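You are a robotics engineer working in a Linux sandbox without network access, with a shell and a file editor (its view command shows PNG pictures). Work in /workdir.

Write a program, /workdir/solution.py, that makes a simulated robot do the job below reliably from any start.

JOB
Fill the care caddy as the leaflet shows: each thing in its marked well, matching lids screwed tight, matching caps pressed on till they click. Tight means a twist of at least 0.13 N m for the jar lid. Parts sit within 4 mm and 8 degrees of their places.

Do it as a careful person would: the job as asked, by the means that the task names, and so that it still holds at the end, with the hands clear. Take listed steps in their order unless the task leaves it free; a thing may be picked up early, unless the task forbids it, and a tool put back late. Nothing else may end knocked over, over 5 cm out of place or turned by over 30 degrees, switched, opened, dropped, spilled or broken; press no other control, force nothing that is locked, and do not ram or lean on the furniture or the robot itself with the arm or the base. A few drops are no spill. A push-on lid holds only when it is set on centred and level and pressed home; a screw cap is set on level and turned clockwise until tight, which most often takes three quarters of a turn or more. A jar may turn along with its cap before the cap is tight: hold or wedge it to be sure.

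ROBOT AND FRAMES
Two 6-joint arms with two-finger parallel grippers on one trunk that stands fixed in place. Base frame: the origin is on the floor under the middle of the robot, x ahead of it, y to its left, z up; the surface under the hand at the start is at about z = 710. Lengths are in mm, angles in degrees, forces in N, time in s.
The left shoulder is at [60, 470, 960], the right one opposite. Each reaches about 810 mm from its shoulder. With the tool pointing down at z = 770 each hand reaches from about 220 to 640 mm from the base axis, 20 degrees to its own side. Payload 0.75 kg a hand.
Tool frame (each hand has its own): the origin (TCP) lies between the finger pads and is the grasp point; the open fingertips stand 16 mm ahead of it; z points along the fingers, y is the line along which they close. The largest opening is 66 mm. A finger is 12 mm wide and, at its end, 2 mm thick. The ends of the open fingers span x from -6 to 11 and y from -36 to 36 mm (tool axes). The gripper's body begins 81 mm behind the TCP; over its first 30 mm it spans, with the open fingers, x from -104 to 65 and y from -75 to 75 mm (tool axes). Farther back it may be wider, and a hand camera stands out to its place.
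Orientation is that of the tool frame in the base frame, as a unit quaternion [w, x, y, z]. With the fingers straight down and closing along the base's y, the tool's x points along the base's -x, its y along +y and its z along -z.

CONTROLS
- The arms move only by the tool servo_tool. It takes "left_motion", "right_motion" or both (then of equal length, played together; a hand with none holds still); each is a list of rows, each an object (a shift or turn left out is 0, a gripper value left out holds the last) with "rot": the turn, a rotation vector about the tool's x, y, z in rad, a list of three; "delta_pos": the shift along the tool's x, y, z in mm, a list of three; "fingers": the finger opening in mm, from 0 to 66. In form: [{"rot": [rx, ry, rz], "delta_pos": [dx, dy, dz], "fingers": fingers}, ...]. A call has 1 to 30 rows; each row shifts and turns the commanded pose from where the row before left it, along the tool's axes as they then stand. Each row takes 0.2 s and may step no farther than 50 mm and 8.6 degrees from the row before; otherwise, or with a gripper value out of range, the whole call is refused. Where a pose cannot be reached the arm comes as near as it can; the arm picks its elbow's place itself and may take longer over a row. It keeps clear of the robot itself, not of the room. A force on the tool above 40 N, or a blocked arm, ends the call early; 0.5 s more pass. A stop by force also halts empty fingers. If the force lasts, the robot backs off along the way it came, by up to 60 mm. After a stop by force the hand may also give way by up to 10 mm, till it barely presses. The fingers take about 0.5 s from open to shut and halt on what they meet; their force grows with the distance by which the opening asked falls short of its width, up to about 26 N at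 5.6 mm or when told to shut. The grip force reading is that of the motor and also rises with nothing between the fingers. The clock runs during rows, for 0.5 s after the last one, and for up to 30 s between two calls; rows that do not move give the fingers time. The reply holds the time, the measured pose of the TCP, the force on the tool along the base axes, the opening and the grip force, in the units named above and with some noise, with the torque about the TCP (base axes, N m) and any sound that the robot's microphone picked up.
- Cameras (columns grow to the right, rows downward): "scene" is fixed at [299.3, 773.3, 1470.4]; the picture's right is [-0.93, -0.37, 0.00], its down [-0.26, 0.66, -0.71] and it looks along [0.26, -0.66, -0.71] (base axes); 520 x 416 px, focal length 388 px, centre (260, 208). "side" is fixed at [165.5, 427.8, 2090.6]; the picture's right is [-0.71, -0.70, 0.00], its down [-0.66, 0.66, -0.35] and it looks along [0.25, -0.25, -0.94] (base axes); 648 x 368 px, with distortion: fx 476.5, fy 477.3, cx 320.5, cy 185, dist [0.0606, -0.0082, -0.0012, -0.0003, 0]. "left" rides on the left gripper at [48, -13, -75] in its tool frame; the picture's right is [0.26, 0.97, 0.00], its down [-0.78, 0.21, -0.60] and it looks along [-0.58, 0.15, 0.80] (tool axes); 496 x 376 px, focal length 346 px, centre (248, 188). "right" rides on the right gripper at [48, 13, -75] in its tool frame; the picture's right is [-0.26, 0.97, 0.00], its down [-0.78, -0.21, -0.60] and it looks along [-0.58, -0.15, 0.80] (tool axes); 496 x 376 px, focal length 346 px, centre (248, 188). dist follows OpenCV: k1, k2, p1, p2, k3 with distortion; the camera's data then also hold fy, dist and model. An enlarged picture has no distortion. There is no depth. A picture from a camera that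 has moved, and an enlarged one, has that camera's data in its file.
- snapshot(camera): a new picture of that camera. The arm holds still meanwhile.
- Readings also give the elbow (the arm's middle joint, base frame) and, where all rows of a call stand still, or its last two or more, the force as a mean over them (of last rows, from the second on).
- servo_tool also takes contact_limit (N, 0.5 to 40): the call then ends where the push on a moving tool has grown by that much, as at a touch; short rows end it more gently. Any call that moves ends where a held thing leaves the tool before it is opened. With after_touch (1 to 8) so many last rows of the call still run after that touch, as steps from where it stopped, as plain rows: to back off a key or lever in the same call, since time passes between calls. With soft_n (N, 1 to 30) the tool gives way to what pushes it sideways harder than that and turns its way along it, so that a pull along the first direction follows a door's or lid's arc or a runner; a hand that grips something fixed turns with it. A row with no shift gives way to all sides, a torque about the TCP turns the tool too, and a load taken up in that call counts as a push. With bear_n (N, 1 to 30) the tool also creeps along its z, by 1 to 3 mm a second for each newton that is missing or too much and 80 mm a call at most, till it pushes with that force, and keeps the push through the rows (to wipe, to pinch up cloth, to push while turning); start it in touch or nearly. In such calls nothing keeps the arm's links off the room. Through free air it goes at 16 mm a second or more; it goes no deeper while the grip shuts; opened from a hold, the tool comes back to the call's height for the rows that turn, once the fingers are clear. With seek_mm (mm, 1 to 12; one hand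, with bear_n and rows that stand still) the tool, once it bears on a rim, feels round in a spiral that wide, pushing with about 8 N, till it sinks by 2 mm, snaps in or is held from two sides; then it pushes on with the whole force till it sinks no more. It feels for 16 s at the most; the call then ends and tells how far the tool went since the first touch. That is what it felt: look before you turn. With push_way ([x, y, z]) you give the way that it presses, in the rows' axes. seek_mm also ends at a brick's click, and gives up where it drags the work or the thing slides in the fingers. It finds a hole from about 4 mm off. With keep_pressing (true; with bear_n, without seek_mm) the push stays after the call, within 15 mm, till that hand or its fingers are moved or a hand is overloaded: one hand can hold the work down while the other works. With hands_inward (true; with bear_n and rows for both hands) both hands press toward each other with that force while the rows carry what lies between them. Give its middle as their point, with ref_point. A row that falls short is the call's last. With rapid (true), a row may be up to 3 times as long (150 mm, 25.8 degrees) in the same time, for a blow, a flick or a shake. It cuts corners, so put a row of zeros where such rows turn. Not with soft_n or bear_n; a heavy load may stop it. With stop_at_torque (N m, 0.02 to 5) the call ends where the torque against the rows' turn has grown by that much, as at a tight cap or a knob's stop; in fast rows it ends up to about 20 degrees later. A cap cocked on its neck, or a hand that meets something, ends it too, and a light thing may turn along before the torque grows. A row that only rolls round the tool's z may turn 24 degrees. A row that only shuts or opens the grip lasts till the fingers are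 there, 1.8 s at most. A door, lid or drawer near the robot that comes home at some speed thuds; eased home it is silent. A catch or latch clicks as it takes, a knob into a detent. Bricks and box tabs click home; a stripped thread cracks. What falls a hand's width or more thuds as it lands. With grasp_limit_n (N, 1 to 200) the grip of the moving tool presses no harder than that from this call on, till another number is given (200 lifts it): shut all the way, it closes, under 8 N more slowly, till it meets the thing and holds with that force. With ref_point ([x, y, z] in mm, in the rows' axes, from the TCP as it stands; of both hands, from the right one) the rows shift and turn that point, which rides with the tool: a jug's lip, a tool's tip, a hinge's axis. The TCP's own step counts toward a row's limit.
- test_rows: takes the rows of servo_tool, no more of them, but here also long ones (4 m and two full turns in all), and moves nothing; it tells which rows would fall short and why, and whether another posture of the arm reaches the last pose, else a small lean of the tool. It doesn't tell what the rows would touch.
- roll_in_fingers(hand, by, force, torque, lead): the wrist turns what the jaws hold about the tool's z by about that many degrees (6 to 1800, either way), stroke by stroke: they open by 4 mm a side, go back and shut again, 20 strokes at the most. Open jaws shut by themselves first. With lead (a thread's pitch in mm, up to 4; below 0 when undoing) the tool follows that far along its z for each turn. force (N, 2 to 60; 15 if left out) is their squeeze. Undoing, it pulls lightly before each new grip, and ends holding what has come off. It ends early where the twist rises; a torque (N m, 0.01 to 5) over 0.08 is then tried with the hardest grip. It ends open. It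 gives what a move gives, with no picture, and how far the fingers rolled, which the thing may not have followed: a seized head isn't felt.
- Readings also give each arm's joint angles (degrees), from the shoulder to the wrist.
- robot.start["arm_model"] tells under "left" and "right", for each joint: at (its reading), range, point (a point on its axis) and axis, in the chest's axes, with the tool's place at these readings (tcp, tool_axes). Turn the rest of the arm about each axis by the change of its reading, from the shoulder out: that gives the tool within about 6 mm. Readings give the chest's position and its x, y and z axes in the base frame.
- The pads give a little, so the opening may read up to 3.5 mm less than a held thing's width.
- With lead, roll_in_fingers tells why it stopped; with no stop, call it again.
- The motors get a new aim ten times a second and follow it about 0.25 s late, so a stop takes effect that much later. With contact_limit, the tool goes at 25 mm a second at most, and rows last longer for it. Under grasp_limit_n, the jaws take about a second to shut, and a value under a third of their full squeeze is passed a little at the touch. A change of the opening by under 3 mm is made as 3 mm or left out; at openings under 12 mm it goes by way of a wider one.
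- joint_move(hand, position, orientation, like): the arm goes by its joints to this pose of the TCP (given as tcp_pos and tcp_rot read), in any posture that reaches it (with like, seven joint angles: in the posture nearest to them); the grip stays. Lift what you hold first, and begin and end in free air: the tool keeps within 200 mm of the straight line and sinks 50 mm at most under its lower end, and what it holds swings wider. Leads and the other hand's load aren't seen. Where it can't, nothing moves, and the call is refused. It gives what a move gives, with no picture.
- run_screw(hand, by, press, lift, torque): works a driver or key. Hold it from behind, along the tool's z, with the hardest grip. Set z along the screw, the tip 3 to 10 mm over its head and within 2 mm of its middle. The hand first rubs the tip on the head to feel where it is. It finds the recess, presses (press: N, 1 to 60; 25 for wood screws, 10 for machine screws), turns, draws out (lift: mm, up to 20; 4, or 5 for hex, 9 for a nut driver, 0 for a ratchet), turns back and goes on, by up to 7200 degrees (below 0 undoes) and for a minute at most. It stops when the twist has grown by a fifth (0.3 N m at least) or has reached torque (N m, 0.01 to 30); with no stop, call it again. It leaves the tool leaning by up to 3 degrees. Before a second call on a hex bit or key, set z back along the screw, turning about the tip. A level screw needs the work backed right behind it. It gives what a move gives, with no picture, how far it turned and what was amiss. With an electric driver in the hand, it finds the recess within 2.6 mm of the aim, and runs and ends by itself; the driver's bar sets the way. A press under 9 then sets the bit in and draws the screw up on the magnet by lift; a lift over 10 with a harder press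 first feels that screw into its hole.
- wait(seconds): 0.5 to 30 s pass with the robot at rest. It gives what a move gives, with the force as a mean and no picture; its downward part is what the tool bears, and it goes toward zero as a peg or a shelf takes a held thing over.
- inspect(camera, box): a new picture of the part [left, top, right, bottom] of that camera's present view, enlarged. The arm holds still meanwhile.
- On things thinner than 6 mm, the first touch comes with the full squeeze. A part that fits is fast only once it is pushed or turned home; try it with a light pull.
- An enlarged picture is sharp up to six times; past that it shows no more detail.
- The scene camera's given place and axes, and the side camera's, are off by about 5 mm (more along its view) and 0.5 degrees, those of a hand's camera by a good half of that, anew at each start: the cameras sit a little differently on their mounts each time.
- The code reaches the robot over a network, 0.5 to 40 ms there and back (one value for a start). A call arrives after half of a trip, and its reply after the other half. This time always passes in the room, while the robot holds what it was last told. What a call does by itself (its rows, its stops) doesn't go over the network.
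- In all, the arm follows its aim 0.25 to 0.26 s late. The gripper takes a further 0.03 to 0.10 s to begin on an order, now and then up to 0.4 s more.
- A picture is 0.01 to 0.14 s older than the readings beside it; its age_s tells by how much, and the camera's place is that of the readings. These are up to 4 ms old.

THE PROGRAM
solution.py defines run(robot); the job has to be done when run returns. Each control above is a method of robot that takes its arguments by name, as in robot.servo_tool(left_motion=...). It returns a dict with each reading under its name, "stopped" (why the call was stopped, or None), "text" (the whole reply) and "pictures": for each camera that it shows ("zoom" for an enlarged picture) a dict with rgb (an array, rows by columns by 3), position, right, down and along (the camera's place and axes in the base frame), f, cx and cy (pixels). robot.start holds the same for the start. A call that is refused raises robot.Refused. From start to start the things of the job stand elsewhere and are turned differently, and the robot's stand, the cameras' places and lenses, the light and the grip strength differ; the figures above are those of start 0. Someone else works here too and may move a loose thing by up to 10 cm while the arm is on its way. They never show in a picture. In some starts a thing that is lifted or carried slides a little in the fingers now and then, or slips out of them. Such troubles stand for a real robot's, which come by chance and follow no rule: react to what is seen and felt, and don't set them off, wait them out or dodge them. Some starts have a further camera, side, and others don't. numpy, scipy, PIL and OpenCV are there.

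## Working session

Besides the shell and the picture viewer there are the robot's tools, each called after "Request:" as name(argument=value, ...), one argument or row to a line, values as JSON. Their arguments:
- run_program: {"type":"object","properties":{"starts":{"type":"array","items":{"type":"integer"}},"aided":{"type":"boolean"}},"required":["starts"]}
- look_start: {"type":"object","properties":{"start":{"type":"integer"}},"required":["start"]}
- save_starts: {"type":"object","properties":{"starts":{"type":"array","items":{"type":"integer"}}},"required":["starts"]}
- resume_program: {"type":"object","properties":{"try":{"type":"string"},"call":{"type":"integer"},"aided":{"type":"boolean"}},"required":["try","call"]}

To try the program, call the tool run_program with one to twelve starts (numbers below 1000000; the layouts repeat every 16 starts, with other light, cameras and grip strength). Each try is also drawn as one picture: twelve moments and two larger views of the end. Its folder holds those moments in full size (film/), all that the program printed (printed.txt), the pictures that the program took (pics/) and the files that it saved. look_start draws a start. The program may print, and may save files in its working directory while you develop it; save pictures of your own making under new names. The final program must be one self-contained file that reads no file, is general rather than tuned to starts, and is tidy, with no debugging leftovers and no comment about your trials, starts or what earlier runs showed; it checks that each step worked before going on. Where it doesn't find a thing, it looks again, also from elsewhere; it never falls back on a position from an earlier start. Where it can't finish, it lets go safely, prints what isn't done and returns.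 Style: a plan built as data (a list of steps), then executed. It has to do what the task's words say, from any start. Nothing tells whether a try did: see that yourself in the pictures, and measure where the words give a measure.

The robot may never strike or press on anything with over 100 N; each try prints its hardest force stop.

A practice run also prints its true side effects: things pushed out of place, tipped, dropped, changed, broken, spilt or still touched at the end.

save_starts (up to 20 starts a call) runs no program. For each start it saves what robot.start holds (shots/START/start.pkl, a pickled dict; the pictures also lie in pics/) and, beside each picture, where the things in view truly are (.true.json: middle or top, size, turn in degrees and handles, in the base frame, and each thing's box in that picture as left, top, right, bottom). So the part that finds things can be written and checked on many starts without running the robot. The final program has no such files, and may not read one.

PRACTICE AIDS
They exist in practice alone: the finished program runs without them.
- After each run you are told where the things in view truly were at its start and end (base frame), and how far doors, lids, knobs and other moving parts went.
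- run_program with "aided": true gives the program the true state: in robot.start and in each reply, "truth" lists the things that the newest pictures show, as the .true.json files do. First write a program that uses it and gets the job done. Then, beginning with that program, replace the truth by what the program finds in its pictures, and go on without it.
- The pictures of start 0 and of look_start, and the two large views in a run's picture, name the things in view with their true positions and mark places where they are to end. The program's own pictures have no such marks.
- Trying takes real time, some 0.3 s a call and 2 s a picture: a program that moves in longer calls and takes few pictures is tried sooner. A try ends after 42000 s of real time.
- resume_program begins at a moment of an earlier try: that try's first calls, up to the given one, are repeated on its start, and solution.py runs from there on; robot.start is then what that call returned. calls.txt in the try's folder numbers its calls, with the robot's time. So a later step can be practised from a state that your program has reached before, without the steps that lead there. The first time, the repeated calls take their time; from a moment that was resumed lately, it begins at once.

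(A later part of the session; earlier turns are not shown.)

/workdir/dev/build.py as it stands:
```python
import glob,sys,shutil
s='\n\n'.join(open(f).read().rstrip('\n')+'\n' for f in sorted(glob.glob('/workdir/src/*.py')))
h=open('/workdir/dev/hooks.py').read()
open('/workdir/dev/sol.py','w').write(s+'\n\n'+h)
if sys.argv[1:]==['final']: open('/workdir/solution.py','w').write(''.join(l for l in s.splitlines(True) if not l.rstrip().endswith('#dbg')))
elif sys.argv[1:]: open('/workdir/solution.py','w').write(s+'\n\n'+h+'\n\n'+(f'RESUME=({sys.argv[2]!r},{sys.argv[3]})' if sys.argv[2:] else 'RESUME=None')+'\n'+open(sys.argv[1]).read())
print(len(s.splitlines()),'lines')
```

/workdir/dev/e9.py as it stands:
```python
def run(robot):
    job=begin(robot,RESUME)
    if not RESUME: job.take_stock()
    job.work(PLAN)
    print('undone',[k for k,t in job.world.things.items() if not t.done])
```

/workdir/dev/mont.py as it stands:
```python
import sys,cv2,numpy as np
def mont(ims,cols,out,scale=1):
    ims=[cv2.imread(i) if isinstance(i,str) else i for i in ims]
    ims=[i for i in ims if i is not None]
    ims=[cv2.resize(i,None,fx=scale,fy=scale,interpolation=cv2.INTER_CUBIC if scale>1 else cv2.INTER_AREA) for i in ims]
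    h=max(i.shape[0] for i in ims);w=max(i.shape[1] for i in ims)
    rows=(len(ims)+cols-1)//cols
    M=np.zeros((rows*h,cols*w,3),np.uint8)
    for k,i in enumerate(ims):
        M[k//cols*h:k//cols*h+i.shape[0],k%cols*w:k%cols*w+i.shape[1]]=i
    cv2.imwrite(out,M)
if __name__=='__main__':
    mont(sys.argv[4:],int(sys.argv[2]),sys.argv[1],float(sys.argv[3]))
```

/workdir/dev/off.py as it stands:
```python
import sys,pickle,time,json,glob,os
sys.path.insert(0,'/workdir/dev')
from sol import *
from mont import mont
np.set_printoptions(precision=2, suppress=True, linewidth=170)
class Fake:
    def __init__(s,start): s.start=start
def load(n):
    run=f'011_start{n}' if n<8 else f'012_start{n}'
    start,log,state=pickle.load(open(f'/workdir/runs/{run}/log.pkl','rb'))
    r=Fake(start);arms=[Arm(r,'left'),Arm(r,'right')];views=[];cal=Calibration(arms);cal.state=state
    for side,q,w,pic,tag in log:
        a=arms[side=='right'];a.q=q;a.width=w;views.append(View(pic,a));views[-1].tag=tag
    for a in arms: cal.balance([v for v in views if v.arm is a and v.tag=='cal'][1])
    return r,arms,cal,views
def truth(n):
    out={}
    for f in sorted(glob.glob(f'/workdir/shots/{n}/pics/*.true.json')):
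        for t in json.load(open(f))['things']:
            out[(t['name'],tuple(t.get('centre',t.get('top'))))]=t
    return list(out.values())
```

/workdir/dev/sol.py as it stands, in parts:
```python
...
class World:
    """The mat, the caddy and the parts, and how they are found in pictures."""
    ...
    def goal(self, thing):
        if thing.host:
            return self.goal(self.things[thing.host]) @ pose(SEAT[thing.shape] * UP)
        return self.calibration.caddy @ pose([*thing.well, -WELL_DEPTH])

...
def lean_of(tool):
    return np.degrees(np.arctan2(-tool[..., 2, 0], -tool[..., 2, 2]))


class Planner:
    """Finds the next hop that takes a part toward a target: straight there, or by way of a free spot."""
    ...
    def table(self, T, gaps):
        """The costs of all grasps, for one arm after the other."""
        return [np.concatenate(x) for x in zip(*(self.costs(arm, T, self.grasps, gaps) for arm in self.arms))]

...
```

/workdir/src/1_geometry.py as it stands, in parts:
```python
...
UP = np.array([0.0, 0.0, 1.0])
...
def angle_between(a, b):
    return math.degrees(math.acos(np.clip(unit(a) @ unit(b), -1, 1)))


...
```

```bash
cd /workdir && cat > dev/t22.py <<'E'
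from off import *
ims=[]
for n,name in ((1,'purple jar'),(7,'protector bottle'),(9,'pink cap'),(13,'medium brush'),(13,'stiff brush'),(13,'white dauber'),(14,'purple jar')):
    r,arms,cal,views=load(n);w=World(cal);F,w.mat=pickle.load(open(f'found{n}.pkl','rb'))
    for k,T in F.items(): w.things[k].T=T
    for k,t in w.things.items():
        if k==name: break
        t.T=w.goal(t)
    p=Planner(w,arms,t);pick=p.table(t.T,(10,6,3.5))[0];place=p.placing
    class NoRelief:
        def clearance(s,poses,points): return np.full(poses.shape[:-2],11)
    rel=p.relief;p.relief=NoRelief();pick0=p.table(t.T,(10,6,3.5))[0];place0=p.table(w.goal(t),(3.5,))[0]
    def L(c): 
        N=len(p.grasps);return {a:sorted({round(float(lean_of(p.grasps[k%N].tool))) for k in np.flatnonzero(np.isfinite(c)) if k//N==i}) for i,a in enumerate('lr')}
    sh=lambda d:{a:(v[0],v[-1]) if v else None for a,v in d.items()}
    print(n,name,t.middle,'tilt',round(angle_between(t.T[:3,2],UP)),'goal',w.goal(t)[:3,3],'pick',sh(L(pick)),'free',sh(L(pick0)),'place',sh(L(place)),'free',sh(L(place0)))
    H=rel.maps[0].astype(float);im=cv2.applyColorMap(np.uint8(np.clip((H-8)*1.8,0,255)),cv2.COLORMAP_TURBO)
    for P,c in ((t.middle,(255,255,255)),(w.goal(t)[:3,3],(0,0,0))): cv2.circle(im,np.int32(P[:2]-rel.CORNER),15,c,3)
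    im=im[300:1400,150:800].transpose(1,0,2)[::-1,::-1];ims.append(np.ascontiguousarray(im))
mont(ims,3,'/workdir/v/m.png',.5)
E
cd dev && python3 t22.py
```

```text
1 purple jar [ 504.49 -327.3   738.51] tilt 0 goal [584.92  23.58 724.  ] pick {'l': None, 'r': (-45, 55)} free {'l': None, 'r': (-45, 60)} place {'l': None, 'r': None} free {'l': None, 'r': None}
7 protector bottle [649.52 -82.14 756.63] tilt 0 goal [578.37  70.72 724.  ] pick {'l': None, 'r': None} free {'l': None, 'r': (-45, 60)} place {'l': (-45, 60), 'r': None} free {'l': (-45, 60), 'r': None}
9 pink cap [638.73 134.65 728.01] tilt 21 goal [561.23 154.7  798.  ] pick {'l': None, 'r': None} free {'l': (-65, 80), 'r': None} place {'l': (-45, 60), 'r': None} free {'l': (-45, 60), 'r': None}
13 medium brush [449.35 412.66 735.12] tilt 0 goal [576.77  53.89 724.  ] pick {'l': (-40, 35), 'r': None} free {'l': (-45, 35), 'r': None} place {'l': None, 'r': None} free {'l': None, 'r': None}
13 stiff brush [433.54 504.61 722.71] tilt 90 goal [577.76 -54.1  724.  ] pick {'l': (-180, 175), 'r': None} free {'l': (-180, 175), 'r': None} place {'l': None, 'r': None} free {'l': None, 'r': None}
13 white dauber [ 656.8  -270.41  755.61] tilt 0 goal [638.12  16.45 724.  ] pick {'l': None, 'r': (-45, 60)} free {'l': None, 'r': (-45, 60)} place {'l': None, 'r': None} free {'l': None, 'r': None}
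14 purple jar [ 533.76 -250.68  738.66] tilt 0 goal [459.11 171.51 724.  ] pick {'l': None, 'r': None} free {'l': None, 'r': (-45, 60)} place {'l': (-45, 60), 'r': None} free {'l': (-45, 60), 'r': None}
```

View /workdir/v/m.png

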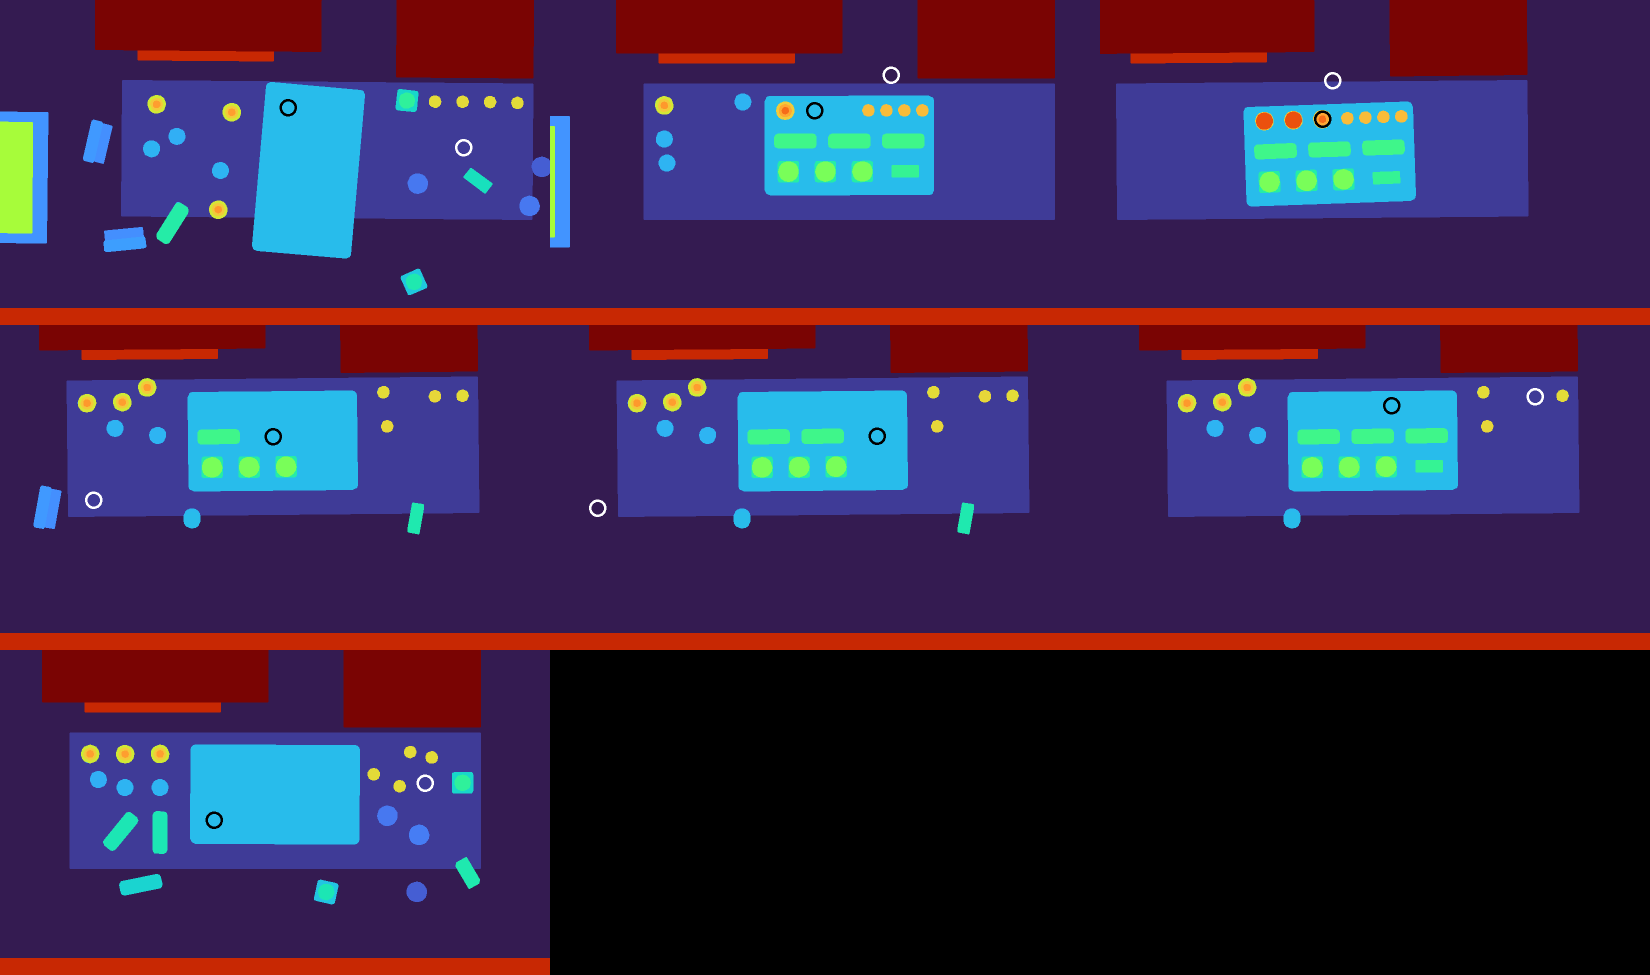

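```bash
cd /workdir && wc -l src/* dev/hooks.py dev/e9.py dev/build.py
```

```text
  112 src/1_geometry.py
  183 src/2_shapes.py
  262 src/3_arm.py
  321 src/4_views.py
  288 src/5_world.py
  172 src/6_plan.py
  165 src/7_looking.py
  323 src/8_job.py
   47 dev/hooks.py
    5 dev/e9.py
    7 dev/build.py
 1885 total
```

```bash
cd /workdir && cat src/1_geometry.py src/2_shapes.py
```

```text
"""Fill the sneaker care caddy as its leaflet shows.

The hands calibrate themselves on the caddy, find the parts by fitting their shapes to the
pictures of the hand cameras, and then work through PLAN.  Lengths are in mm, angles in degrees.
"""
import math
from collections import namedtuple
from functools import cached_property
from itertools import product, takewhile

import cv2
import numpy as np
from scipy.ndimage import gaussian_filter1d
from scipy.spatial.transform import Rotation


# ---------------------------------------------------------------- geometry

UP = np.array([0.0, 0.0, 1.0])


class Trouble(Exception):
    """Something did not go as meant; the step may be tried again."""


def norm(v, axis=-1):
    return np.sqrt(np.sum(np.square(v), axis=axis))


def unit(v):
    return np.asarray(v) / (norm(v)[..., None] + 1e-12)


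def rot(vector):
    """Rotation matrix of a rotation vector in radians."""
    return cv2.Rodrigues(np.asarray(vector, float))[0]


def rot_vector(R):
    return Rotation.from_matrix(R).as_rotvec()


def rot_x(angle):
    c, s = math.cos(math.radians(angle)), math.sin(math.radians(angle))
    return np.array([[1, 0, 0], [0, c, -s], [0, s, c]])


def rot_y(angle):
    c, s = math.cos(math.radians(angle)), math.sin(math.radians(angle))
    return np.array([[c, 0, s], [0, 1, 0], [-s, 0, c]])


def rot_z(angle):
    c, s = math.cos(math.radians(angle)), math.sin(math.radians(angle))
    return np.array([[c, -s, 0], [s, c, 0], [0, 0, 1]])


def pose(position=(0, 0, 0), R=None):
    T = np.eye(4)
    T[:3, 3] = position
    if R is not None:
        T[:3, :3] = R
    return T


def inverse(T):
    return pose(-T[:3, :3].T @ T[:3, 3], T[:3, :3].T)


def apply(T, points):
    return np.asarray(points) @ T[:3, :3].T + T[:3, 3]


def shifted(T, offset):
    return pose(T[:3, 3] + offset, T[:3, :3])


def nudged(T, step):
    """T moved by a small step (shift, rotation vector) in its own axes."""
    return T @ pose(step[:3], rot(step[3:]))


def step_between(A, B):
    D = inverse(A) @ B
    return np.r_[D[:3, 3], rot_vector(D[:3, :3])]


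def blend(A, B, share):
    turn = rot_vector(A[:3, :3].T @ B[:3, :3])
    return pose(A[:3, 3] + share * (B[:3, 3] - A[:3, 3]), A[:3, :3] @ rot(share * turn))


def heading(v):
    return math.degrees(math.atan2(v[1], v[0]))


def angle_between(a, b):
    return math.degrees(math.acos(np.clip(unit(a) @ unit(b), -1, 1)))


def wrapped(angle, period=360.0):
    return (angle + period / 2) % period - period / 2


def turn_onto(a, b):
    """The least rotation that takes direction a to direction b."""
    return rot(unit(np.cross(a, b)) * math.radians(angle_between(a, b)))


def pointing(yaw, lean=0.0):
    """Tool axes for fingers that point down and lean forward along the heading yaw."""
    return rot_z(yaw) @ rot_y(180 - lean)
# ---------------------------------------------------------------- the kit

TABLE, MAT, CADDY_TOP = 710.0, 716.0, 744.0
MAT_HALF = np.array([135.0, 410.0])
WELL_DEPTH, WELL_PLAY, WELL_BEVEL = 20.0, 0.7, 1.5


class Shape:
    """A solid made of rounded rectangles stacked along z, with its origin under its middle.

    Each ring is (z, half length, half width, corner radius, paint of the band above it).  It looks the
    same when turned by its period (0: by any angle).  Each grip is (the axis along which the fingers
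    close, the point between the pads, the width there); the first ones are preferred.
    """

    def __init__(self, rings, period, grips=()):
        self.period, self.grips = period, grips
        self.round = period == 0
        self.spins = np.array([pose(R=rot_z(angle)) for angle in range(0, 360, period or 10)])
        self.rings = np.array([r[:4] for r in rings], float)
        self.height = self.rings[:, 0].max()
        self.half = np.r_[self.rings[:, 1:3].max(0), self.height / 2]
        self.middle = UP * self.height / 2
        self.profile = self.rings + np.outer(np.arange(len(rings)) * 1e-4, [1, 0, 0, 0])
        self._mesh([(0, 0.01, 0.01, 0.01, rings[0][4]), *rings, (self.height, 0.01, 0.01, 0.01, None)])

    def _mesh(self, rings):
        angles = np.radians(np.linspace(0, 90, 10)[:-1] if self.round else np.linspace(0, 90, 7))
        arcs = np.concatenate([angles + k * np.pi / 2 for k in range(4)])
        corner = np.repeat([[1, 1], [-1, 1], [-1, -1], [1, -1]], len(angles), 0)
        loop = np.c_[np.cos(arcs), np.sin(arcs)]
        V = np.array([np.c_[corner * [a, b] + 0.999 * r * (loop - corner), np.full(len(arcs), z)]
                      for z, a, b, r, _ in rings])
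        W = np.roll(V, -1, 1)
        cross = np.cross(W[1:] - V[:-1], V[1:] - W[:-1])
        self.corners = V[1:-1].reshape(-1, 3)
        self.normals = unit(cross).reshape(-1, 3)
        self.centres = ((V[1:] + V[:-1] + W[1:] + W[:-1]) / 4).reshape(-1, 3)
        self.paints = np.repeat([r[4] for r in rings[:-1]], len(arcs))
        face = np.arange(len(self.normals)).reshape(-1, len(arcs))
        starts = np.r_[V[1:-1].reshape(-1, 3), V[:-1].reshape(-1, 3)]
        ends = np.r_[W[1:-1].reshape(-1, 3), V[1:].reshape(-1, 3)]
        faces = np.r_[np.c_[face[:-1].ravel(), face[1:].ravel()], np.c_[np.roll(face, 1, 1).ravel(), face.ravel()]]
        length = norm(ends - starts)
        count = np.where(length > 0.8, np.ceil(length / 3), 0).astype(int)
        which = np.repeat(np.arange(len(count)), count)
        share = np.concatenate([(np.arange(n) + 0.5) / n for n in count if n])
        self.edge_points = starts[which] + share[:, None] * (ends - starts)[which]
        self.edge_ways = unit(ends - starts)[which]
        self.edge_faces = faces[which]
        self.edge_lengths = (length / np.maximum(count, 1))[which]
        area = norm(cross).ravel() / 2
        dice = np.random.default_rng(0)
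        self.skin_faces = np.searchsorted(np.cumsum(area), (np.arange(400) + 0.5) / 400 * area.sum())
        s, t = dice.random((2, 400, 1))
        low, high = ((A + s * (B - A)) for A, B in (
            (V[:-1].reshape(-1, 3)[self.skin_faces], W[:-1].reshape(-1, 3)[self.skin_faces]),
            (V[1:].reshape(-1, 3)[self.skin_faces], W[1:].reshape(-1, 3)[self.skin_faces])))
        self.skin = low + t * (high - low)
        self.skin_paints = self.paints[self.skin_faces]
        self.patches = {paint: UP * self.skin[self.skin_paints == paint, 2].mean()
                        for paint in ("own", "dull") if paint in self.skin_paints}

    def rests(self):
        """The ways in which it can lie on a flat top, the likely ones first, with each one's symmetry."""
        side = [(rot_x(90), 360)]
        end = [] if self.period in (0, 90) else [(rot_y(90), 360)]
        return [(np.eye(3), self.period), *side, *end, (rot_x(180), self.period)]

    def lying(self, R, place, level):
        """Its pose with axes R when its middle is over the place and it rests on that level."""
        middle = R @ self.middle
        return pose([place[0] - middle[0], place[1] - middle[1], level - (self.corners @ R[2]).min()], R)

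    def distance(self, P):
        """Roughly how far points lie outside the solid (below zero: inside)."""
        z = P[..., 2]
        a, b, r = (np.interp(z, self.profile[:, 0], self.profile[:, k]) for k in (1, 2, 3))
        dx, dy = np.abs(P[..., 0]) - a + r, np.abs(P[..., 1]) - b + r
        side = np.hypot(np.maximum(dx, 0), np.maximum(dy, 0)) + np.minimum(np.maximum(dx, dy), 0) - r
        end = np.abs(z - self.half[2]) - self.half[2]
        return np.hypot(np.maximum(side, 0), np.maximum(end, 0)) + np.minimum(np.maximum(side, end), 0)

    def hides(self, P, eye, margin=-0.3):
        """Which of the points lie behind the solid as seen from the eye (all in its own frame)."""
        way = unit(eye - P)
        reach = norm(self.half)
        nearest = np.sum((self.middle - P) * way, -1)
        along = np.maximum(nearest - reach, 1.0)[:, None] + 2 * reach * np.linspace(0, 1, 20) ** 1.3
        return (self.distance(P[:, None] + along[..., None] * way[:, None]) < margin).any(1)

    def facing(self, eye):
        return np.sum((eye - self.centres) * self.normals, 1) > 0

    def outline(self, eye):
        """Indices of the edge points that the eye sees as a rim or as a border between paints."""
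        front = self.facing(eye)[self.edge_faces]
        paint = self.paints[self.edge_faces]
        rim = front[:, 0] != front[:, 1]
        seen = np.flatnonzero(rim | (front.all(1) & (paint[:, 0] != paint[:, 1])))
        return seen[~self.hides(self.edge_points[seen], eye)]


def turned(rings, *grips):
    """A round shape from rings (z, radius, paint) and grips (height, width)."""
    return Shape([(z, r, r, r, paint) for z, r, paint in rings], 0, [("y", (0, 0, z), width) for z, width in grips])


def slab(half_length, half_width, height, corner=1):
    return Shape([(z, half_length, half_width, corner, "own") for z in (0, height)], 360)


JAR = Shape([(0, 19, 19, 3, "own"), (1, 20, 20, 4, "own"), (33, 20, 20, 4, "own"), (35, 18, 18, 3, "own"),
             (35, 15, 15, 15, "pale"), (44, 15, 15, 15, "pale"), (45, 14, 14, 14, "pale"), (45, 12.3, 12.3, 12.3, "own")],
            90, [("y", (0, 0, 31), 40), ("y", (0, 0, 32.5), 40), ("y", (0, 0, 22), 40)])
BRUSH = Shape([(0, 38, 11, 2, "any"), (20, 38, 11, 2, "any"), (20, 39.5, 12, 5.5, "own"),
               (21.5, 41, 13.5, 7, "own"), (38, 41, 13.5, 7, "own"), (40, 39, 11.5, 5, "own")],
              180, [("y", (0, 0, 33), 27), ("y", (22, 0, 33), 27), ("y", (-22, 0, 33), 27),
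                    *[(axis, (x, 0, 20), 40) for axis in "zZ" for x in (-22, 22)]])
ERASER = Shape([(0, 26, 11, 0.5, "own"), (38, 26, 11, 0.5, "own")],
               180, [("y", (0, 0, 32.5), 22), ("x", (0, 0, 32.5), 52), ("y", (12, 0, 32.5), 22), ("y", (-12, 0, 32.5), 22),
                     ("x", (0, 0, 19), 52), ("y", (0, 0, 19), 22), ("z", (0, 0, 19), 38), ("Z", (0, 0, 19), 38)])
LID = turned([(0, 19, "own"), (11.5, 19, "own"), (13, 17.5, "own")], (11, 38), (12.5, 38), (6.5, 38))
DAUBER = turned([(0, 10, "any"), (1, 11, "any"), (20, 11, "dull"), (50, 11, "own"), (74, 11, "own"), (78, 8.5, "own")],
                (62, 22), (69, 22))
BOTTLE = turned([(0, 16, "pale"), (1, 17, "pale"), (25, 17, "own"), (66, 17, "pale"), (71, 17, "pale"), (74, 14, "pale"),
                 (74, 11.5, "pale"), (81.5, 11.5, "pale"), (83, 10.3, "pale"), (83, 6, "pale"), (94, 6, "pale")],
                (54, 34), (63, 34))
CAP = turned([(0, 15.5, "own"), (24, 15.5, "own"), (26, 13.5, "own")], (16, 31), (20, 31))
CADDY = slab(168, 98, CADDY_TOP - MAT, 10)
SEAT = {LID: 35.5, CAP: 74.0}   # how high a closed lid or cap sits on the part that it closes

# What stands around the mat: x and y ranges from the mat's middle, and the height over the table.
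FURNITURE = [(slab((x1 - x0) / 2, (y1 - y0) / 2, height), pose([(x0 + x1) / 2, (y0 + y1) / 2, TABLE - MAT]))
             for x0, x1, y0, y1, height in [(-135, 135, -410, 410, 6),      # the mat itself
                                            (148, 400, -410, -138, 152),    # parcel
                                            (178, 400, 110, 380, 125),      # shoe box
                                            (198, 400, 15, 465, 400),       # leaflet
                                            (-190, 70, 560, 800, 25),       # tray
                                            (-170, 50, 590, 780, 70)]]      # cloth
PLATFORM = (slab(91, 640, 125), pose([91, 0, TABLE]))   # on which the arms stand

# A part: its shape, its colour, and its well (u, v on the caddy's top) or the part that it closes.
Part = namedtuple("Part", "shape colour well host", defaults=(None, None))
PARTS = {
    "purple jar": Part(JAR, "purple", (-122, -52)),
    "teal jar": Part(JAR, "teal", (-48, -52)),
    "yellow jar": Part(JAR, "yellow", (26, -52)),
    "purple lid": Part(LID, "purple", host="purple jar"),
    "teal lid": Part(LID, "teal", host="teal jar"),
    "yellow lid": Part(LID, "yellow", host="yellow jar"),
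    "soft brush": Part(BRUSH, "tan", (-108, 9)),
    "medium brush": Part(BRUSH, "brown", (0, 9)),
    "stiff brush": Part(BRUSH, "black", (108, 9)),
    "suede eraser": Part(ERASER, "grey", (112, -52)),
    "white dauber": Part(DAUBER, "white", (38, 70)),
    "black dauber": Part(DAUBER, "black", (74, 70)),
    "red dauber": Part(DAUBER, "red", (110, 70)),
    "blue dauber": Part(DAUBER, "blue", (146, 70)),
    "cleaner bottle": Part(BOTTLE, "green", (-128, 70)),
    "protector bottle": Part(BOTTLE, "orange", (-70, 70)),
    "freshener bottle": Part(BOTTLE, "pink", (-12, 70)),
    "green cap": Part(CAP, "green", host="cleaner bottle"),
    "orange cap": Part(CAP, "orange", host="protector bottle"),
    "pink cap": Part(CAP, "pink", host="freshener bottle"),
}
# How paints look (see log_colour): two chroma values, the brightness and how far that may differ.
NEUTRAL = np.float32([0.11, -0.15])
PAINTS = {
    "purple": (0.38, 0.37, 4.3, 0.7), "teal": (-0.58, -0.12, 4.2, 0.7), "yellow": (0.29, -1.2, 4.6, 0.7),
    "green": (-0.49, -0.52, 4.2, 0.7), "orange": (0.66, -0.88, 4.4, 0.7), "pink": (0.63, 0.12, 4.6, 0.7),
    "red": (1.1, -0.2, 4.4, 0.6), "blue": (-0.28, 0.47, 4.4, 0.6), "brown": (0.46, -0.43, 4.3, 0.6),
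    "tan": (0.18, -0.37, 5.0, 0.5), "grey": (0.12, -0.2, 4.8, 0.5), "white": (0.09, -0.14, 5.3, 0.35),
    "black": (0.11, -0.13, 3.85, 0.65), "pale": (0.1, -0.15, 4.95, 0.6), "dull": (0.1, -0.13, 4.5, 0.5),
    "mat": (-0.06, 0.05, 4.55, 0.45), "wood": (0.305, -0.58, 4.85, 0.4),
}
WOOD = (190, 135, 60)
LABEL_PAINT = {
    "purple": (105, 65, 110), "teal": (45, 105, 90), "yellow": (205, 155, 30), "tan": (200, 170, 115),
    "brown": (115, 60, 30), "black": (40, 35, 30), "grey": (185, 165, 130), "white": (230, 210, 175),
    "red": (180, 40, 30), "blue": (55, 70, 125), "green": (55, 115, 55), "orange": (205, 95, 30),
    "pink": (210, 100, 115),
}
```

```bash
cd /workdir && cat src/3_arm.py
```

```text
# ---------------------------------------------------------------- the arms

UPPER_ARM, FOREARM, HAND = np.array([59.55, 0.0, 300.0]), 300.0, 199.75
JOINT_LOW = np.array([-170.0, -100.0, 18.0, -150.0, 8.0, -170.0])
JOINT_HIGH = np.array([170.0, 67.0, 170.0, 150.0, 122.0, 170.0])
JOINT_PLAY = np.array([0.16, 0.75, 0.28, 0.13, 0.08, 0.32])   # a moving joint trails its command by this
JOINT_FINE = np.array([0.04, 0.25, 0.12, 0.15, 0.15, 0.25])   # errors too small to be worth correcting
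OPEN = 66.0


class Arm:
    """One arm: its calibrated kinematics, and moves that allow for the friction in its joints."""

    def __init__(self, robot, side):
        self.robot, self.side = robot, side
        self.sign = -1 if side == "left" else 1
        self.shoulder = np.array([60.0, -470.0 * self.sign, 960.0])
        self.errors = np.zeros(15)   # base shift, joint offsets, camera shift and turn
        self.cast = np.zeros(2, np.float32)   # the camera's colour cast
        self.lag = np.zeros(6)
        self.load, self.grip, self.hop = None, None, None   # the part held, its pose in the tool frame, its errand
        self.clicked = False
        self.read(robot.start)
        picture = robot.start["pictures"][side]
        self.given_mount = inverse(self.reading) @ camera_pose(picture)

    # Kinematics

    def chain(self, q):
        """Ideal tool pose, and a point on and the direction of each joint's axis."""
        s = self.sign
        R1 = rot_z(s * q[0])
        R2 = R1 @ rot_y(q[1])
        R3 = R2 @ rot_y(q[2])
        R4 = R3 @ rot_z(s * q[3])
        R5 = R4 @ rot_y(q[4])
        elbow = self.shoulder + R2 @ UPPER_ARM
        wrist = elbow + FOREARM * R3[:, 2]
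        T = pose(wrist + HAND * R5[:, 2], R5 @ rot_z(s * q[5]))
        points = np.array([self.shoulder, self.shoulder, elbow, wrist, wrist, wrist])
        return T, points, np.array([s * UP, R1[:, 1], R1[:, 1], s * R3[:, 2], R4[:, 1], s * R5[:, 2]])

    def jacobian(self, q):
        """Shift (mm) and turn (rad) of the tool in base axes for each degree of each joint."""
        T, points, axes = self.chain(q)
        return np.r_[np.cross(axes, T[:3, 3] - points).T, axes.T] * math.radians(1)

    def tool_at(self, q):
        return shifted(self.chain(q + self.errors[3:9])[0], self.errors[:3])

    def joints_for(self, T):
        """The joint readings at which the tool truly has each pose, and how far they keep from their limits."""
        R = T[..., :3, :3]
        x, y, z = np.moveaxis(T[..., :3, 3] - HAND * R[..., 2] - self.shoulder - self.errors[:3], -1, 0)
        upper, crank = norm(UPPER_ARM), math.atan2(UPPER_ARM[0], UPPER_ARM[2])
        bend = np.arccos(np.clip((x * x + y * y + z * z - upper ** 2 - FOREARM ** 2) / (2 * upper * FOREARM), -1, 1))
        waist = np.arctan2(y, x)
        lift = np.arctan2(np.hypot(x, y), z) - crank - np.arctan2(FOREARM * np.sin(bend), upper + FOREARM * np.cos(bend))
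        cw, sw, cp, sp = np.cos(waist), np.sin(waist), np.cos(lift + bend + crank), np.sin(lift + bend + crank)
        forearm = np.array([[cw * cp, sw * cp, -sp], [-sw, cw, 0 * cw], [cw * sp, sw * sp, cp]])
        W = np.moveaxis(forearm, (0, 1), (-2, -1)) @ R
        q = np.stack([self.sign * waist, lift, bend + crank, self.sign * np.arctan2(W[..., 1, 2], W[..., 0, 2]),
                      np.arccos(np.clip(W[..., 2, 2], -1, 1)), self.sign * np.arctan2(W[..., 2, 1], -W[..., 2, 0])], -1)
        q = np.degrees(q) - self.errors[3:9]
        return q, np.minimum(q - JOINT_LOW, JOINT_HIGH - q).min(-1)

    def solve(self, T, slack=0.0):
        q, room = self.joints_for(T)
        return q if room > slack else None

    def reach(self, T):
        q = self.solve(T, -4)
        if q is None:
            raise Trouble(f"the {self.side} arm cannot reach there")
        return q

    def raised(self, q, rise, back=0):
        """Joint readings with the tool higher by rise, and drawn back as far as its reach demands."""
        T = self.tool_at(q)
        inward = unit((self.shoulder - T[:3, 3]) * [1, 1, 0])
        options = (self.solve(shifted(T, rise * UP + way * inward)) for way in range(back, 200, 8))
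        return next((high for high in options if high is not None), q)

    @property
    def tool(self):
        return self.tool_at(self.q)

    @property
    def mount(self):
        return nudged(self.given_mount, self.errors[9:])

    # Readings

    def read(self, reply):
        """Take in a reply; the tool's pose is read more finely than the joints and refines them."""
        key = self.side + "_"
        q = np.delete(reply[key + "joint angles"], 2)
        R = Rotation.from_quat(np.roll(reply[key + "tcp_rot"], -1)).as_matrix()
        self.reading = pose(reply[key + "tcp_pos"], R)
        T = self.chain(q)[0]
        weight = np.array([1, 1, 1, 80, 80, 80.0])
        J = self.jacobian(q) * weight[:, None]
        miss = np.r_[self.reading[:3, 3] - T[:3, 3], rot_vector(R @ T[:3, :3].T)] * weight
        self.q = q + np.linalg.solve(J.T @ J + 3 * np.eye(6), J.T @ miss)
        self.width = reply[key + "width"]
        self.squeeze = reply[key + "finger_force"]
        self.force = np.array(reply.get(key + "mean force", reply[key + "ft_force"]))
        self.moment = np.array(reply[key + "moment"])
        self.stopped = reply.get("stopped")
        self.clicked |= any(sound in str(reply.get("heard")) for sound in ("click", "snap"))
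        self.reply = reply  #dbg

    # Moves

    def play(self, commands, fingers=None, **options):
        """Lead the commanded joints through these values, a row or more each; the fingers move halfway."""
        was, rows, ends = self.q, [], []
        for before, after in zip([self.q + self.lag, *commands], commands):
            step = step_between(self.chain(before)[0], self.chain(after)[0])
            marks = np.linspace(before, after, 2 + int(max(norm(step[:3]) / 40, math.degrees(norm(step[3:])) / 7.5)))
            for A, B in zip(marks, marks[1:]):
                step = step_between(self.chain(A)[0], self.chain(B)[0])
                rows.append({"delta_pos": step[:3].tolist(), "rot": step[3:].tolist()})
                ends.append(B)
        if fingers is not None:
            rows[(len(rows) - 1) // 2]["fingers"] = float(np.clip(fingers, 0, OPEN))
        for first in range(0, len(rows), 30):
            self.read(self.robot.servo_tool(**{self.side + "_motion": rows[first:first + 30]}, **options))
            if self.stopped:
                self.lag = np.zeros(6)
                return False
            self.lag = ends[first:first + 30][-1] - self.q
        self.moved = self.q - was
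        return True

    def forget_lag(self):
        """In free air no joint trails its command by more than its play."""
        self.lag = np.clip(self.lag, -JOINT_PLAY, JOINT_PLAY)

    def follow(self, route, fingers=None, free=True, **options):
        """Go through the joint readings of the route; each command leads its joint by the play."""
        commands, lag, anchor = [], self.lag, self.q
        for q in route:
            going = np.abs(q - anchor) > JOINT_FINE
            lag = np.where(going, np.sign(q - anchor) * JOINT_PLAY, lag)
            anchor = np.where(going, q, anchor)
            commands.append(q + lag)
        arrived = self.play(commands, fingers, **options)
        if arrived and free:
            self.lag = np.where(np.abs(self.moved) > 4 * JOINT_FINE, lag, self.lag)
            self.forget_lag()
        return arrived

    def paced(self, route, pace):
        """Rows along a route of joint readings: at most pace mm each, easing in and out."""
        route = np.array([self.q, *route])
        tools = [self.chain(q)[0] for q in route]
        steps = np.array([step_between(A, B) for A, B in zip(tools, tools[1:])])
        cost = np.maximum.reduce([norm(steps[:, :3]) / pace, np.degrees(norm(steps[:, 3:])) / 5.5,
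                                  np.abs(np.diff(route, axis=0)).max(1) / 7]) + 1e-6
        total = cost.sum()
        count = math.ceil(total) + (2 if total > 2 else 0)
        speed = np.minimum(1, np.minimum(np.arange(1, count + 1), np.arange(count, 0, -1)) / 3)
        marks = np.cumsum(speed) / speed.sum() * total
        return [np.array([np.interp(m, np.r_[0, np.cumsum(cost)], route[:, j]) for j in range(6)]) for m in marks]

    def line(self, poses):
        """Joint readings along the straight ways from here through the poses."""
        route = []
        for A, B in zip([self.tool, *poses], poses):
            step = step_between(A, B)
            count = 1 + int(norm(step[:3]) / 12 + math.degrees(norm(step[3:])) / 6)
            route += [self.reach(blend(A, B, k / count)) for k in range(1, count + 1)]
        return route

    def go(self, route, pace=28.0, **options):
        if not self.follow(self.paced(route, pace), **options):
            raise Trouble(f"the {self.side} arm was stopped: {self.stopped}")

    def slide(self, poses, pace=12.0, **options):
        self.go(self.line(poses), pace, **options)

    def miss(self, T, point):
        """How far a point of the tool lies from where pose T would put it."""
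        return apply(self.tool, point) - apply(T, point)

    def steer(self, T, point, down, gain=1.0):
        """One short step down, which also brings the tool's point over its place in T, and its axes in line."""
        turn = rot_vector(T[:3, :3] @ self.tool[:3, :3].T)
        turn *= gain * max(1 - math.radians(0.4) / (norm(turn) + 1e-9), 0)
        command = self.tool_at(self.q + self.lag)
        here = apply(command, point)
        there = here + np.r_[-gain * np.clip(self.miss(T, point)[:2], -4, 4), -down]
        command = pose(there, rot(turn)) @ pose(-here) @ command
        if not self.play([self.joints_for(command)[0]]):
            raise Trouble(f"the {self.side} arm was stopped: {self.stopped}")

    def sink(self, T, point, floor, push=3.5):
        """Come down toward pose T step by step; returns whether the tool came to bear on something above the floor."""
        idle = np.clip(self.force[2], 2.0, 5.0)
        for _ in range(25):
            height = self.miss(T, point)[2]
            if height < floor + 1:
                break
            self.steer(T, point, min(4, height - floor + 1))
            log('      sink', self.miss(T, point), self.force[2], idle)  #dbg
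            if self.force[2] > idle + push:
                return True
        return False

    def press(self, T, point, floor, limit):
        """Push down, keeping the point over its place, till it clicks, sinks to the floor or meets the limit."""
        for _ in range(40):
            if self.clicked or self.force[2] > limit or self.miss(T, point)[2] < floor:
                break
            self.steer(T, point, 3)
            log('      press', self.miss(T, point), self.force, self.clicked)  #dbg

    def ease(self):
        """Stop pushing, so that the hand does not jump when it lets go."""
        self.play([self.q + self.lag / 2, self.q])

    def set_fingers(self, width, **options):
        self.play([self.q + self.lag] * 2, width, **options)

    def rest(self, seconds=0.5):
        before = self.q + self.lag
        self.read(self.robot.wait(seconds=seconds))
        self.lag = before - self.q


def camera_pose(picture):
    U, _, Vt = np.linalg.svd(np.c_[picture["right"], picture["down"], picture["along"]])
    return pose(picture["position"], U @ Vt)


def finger_corners(width, side, margin=0.0):
    """Corners of one finger and of its carriage, in the tool frame."""
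    sections = [(16, -1.5, 9, 2), (0, -8, 13.5, 9), (-20, -16, 18, 19), (-36, -22, 27, 25), (-50, -27, 29, 27),
                (-60, -24, 22, 27), (-73, -24, 22, 27)]
    return np.array([(x, side * (width / 2 + y), z + (margin if z == 16 else 0))
                     for z, low, high, thick in sections
                     for x in (low - margin, high + margin)
                     for y in ((16 - z) * 0.06 - margin, thick + margin)])


def box_points(x, y, z, step=18.0):
    axes = [np.linspace(low, high, 2 + int((high - low) / step)) for low, high in (x, y, z)]
    return np.array(list(product(*axes)))


BODY = np.concatenate([box_points((-27, 24), (-79, 79), (-104, -69)),      # rail
                       box_points((-112, -51), (-29, 29), (-139, -86)),    # spare camera
                       box_points((39, 71), (-27, 27), (-98, -66)),        # hand camera
                       box_points((-38, 38), (-38, 38), (-200, -135), 40)])


def hand_points(width):
    """Points all over the gripper, in the tool frame."""
    corners = np.concatenate([finger_corners(width, side).reshape(-1, 2, 2, 3) for side in (-1, 1)], 2)
    sections = np.concatenate([corners, (corners[1:] + corners[:-1]) / 2])
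    return np.r_[sections.reshape(-1, 3), sections.mean(1).reshape(-1, 3), BODY]
```

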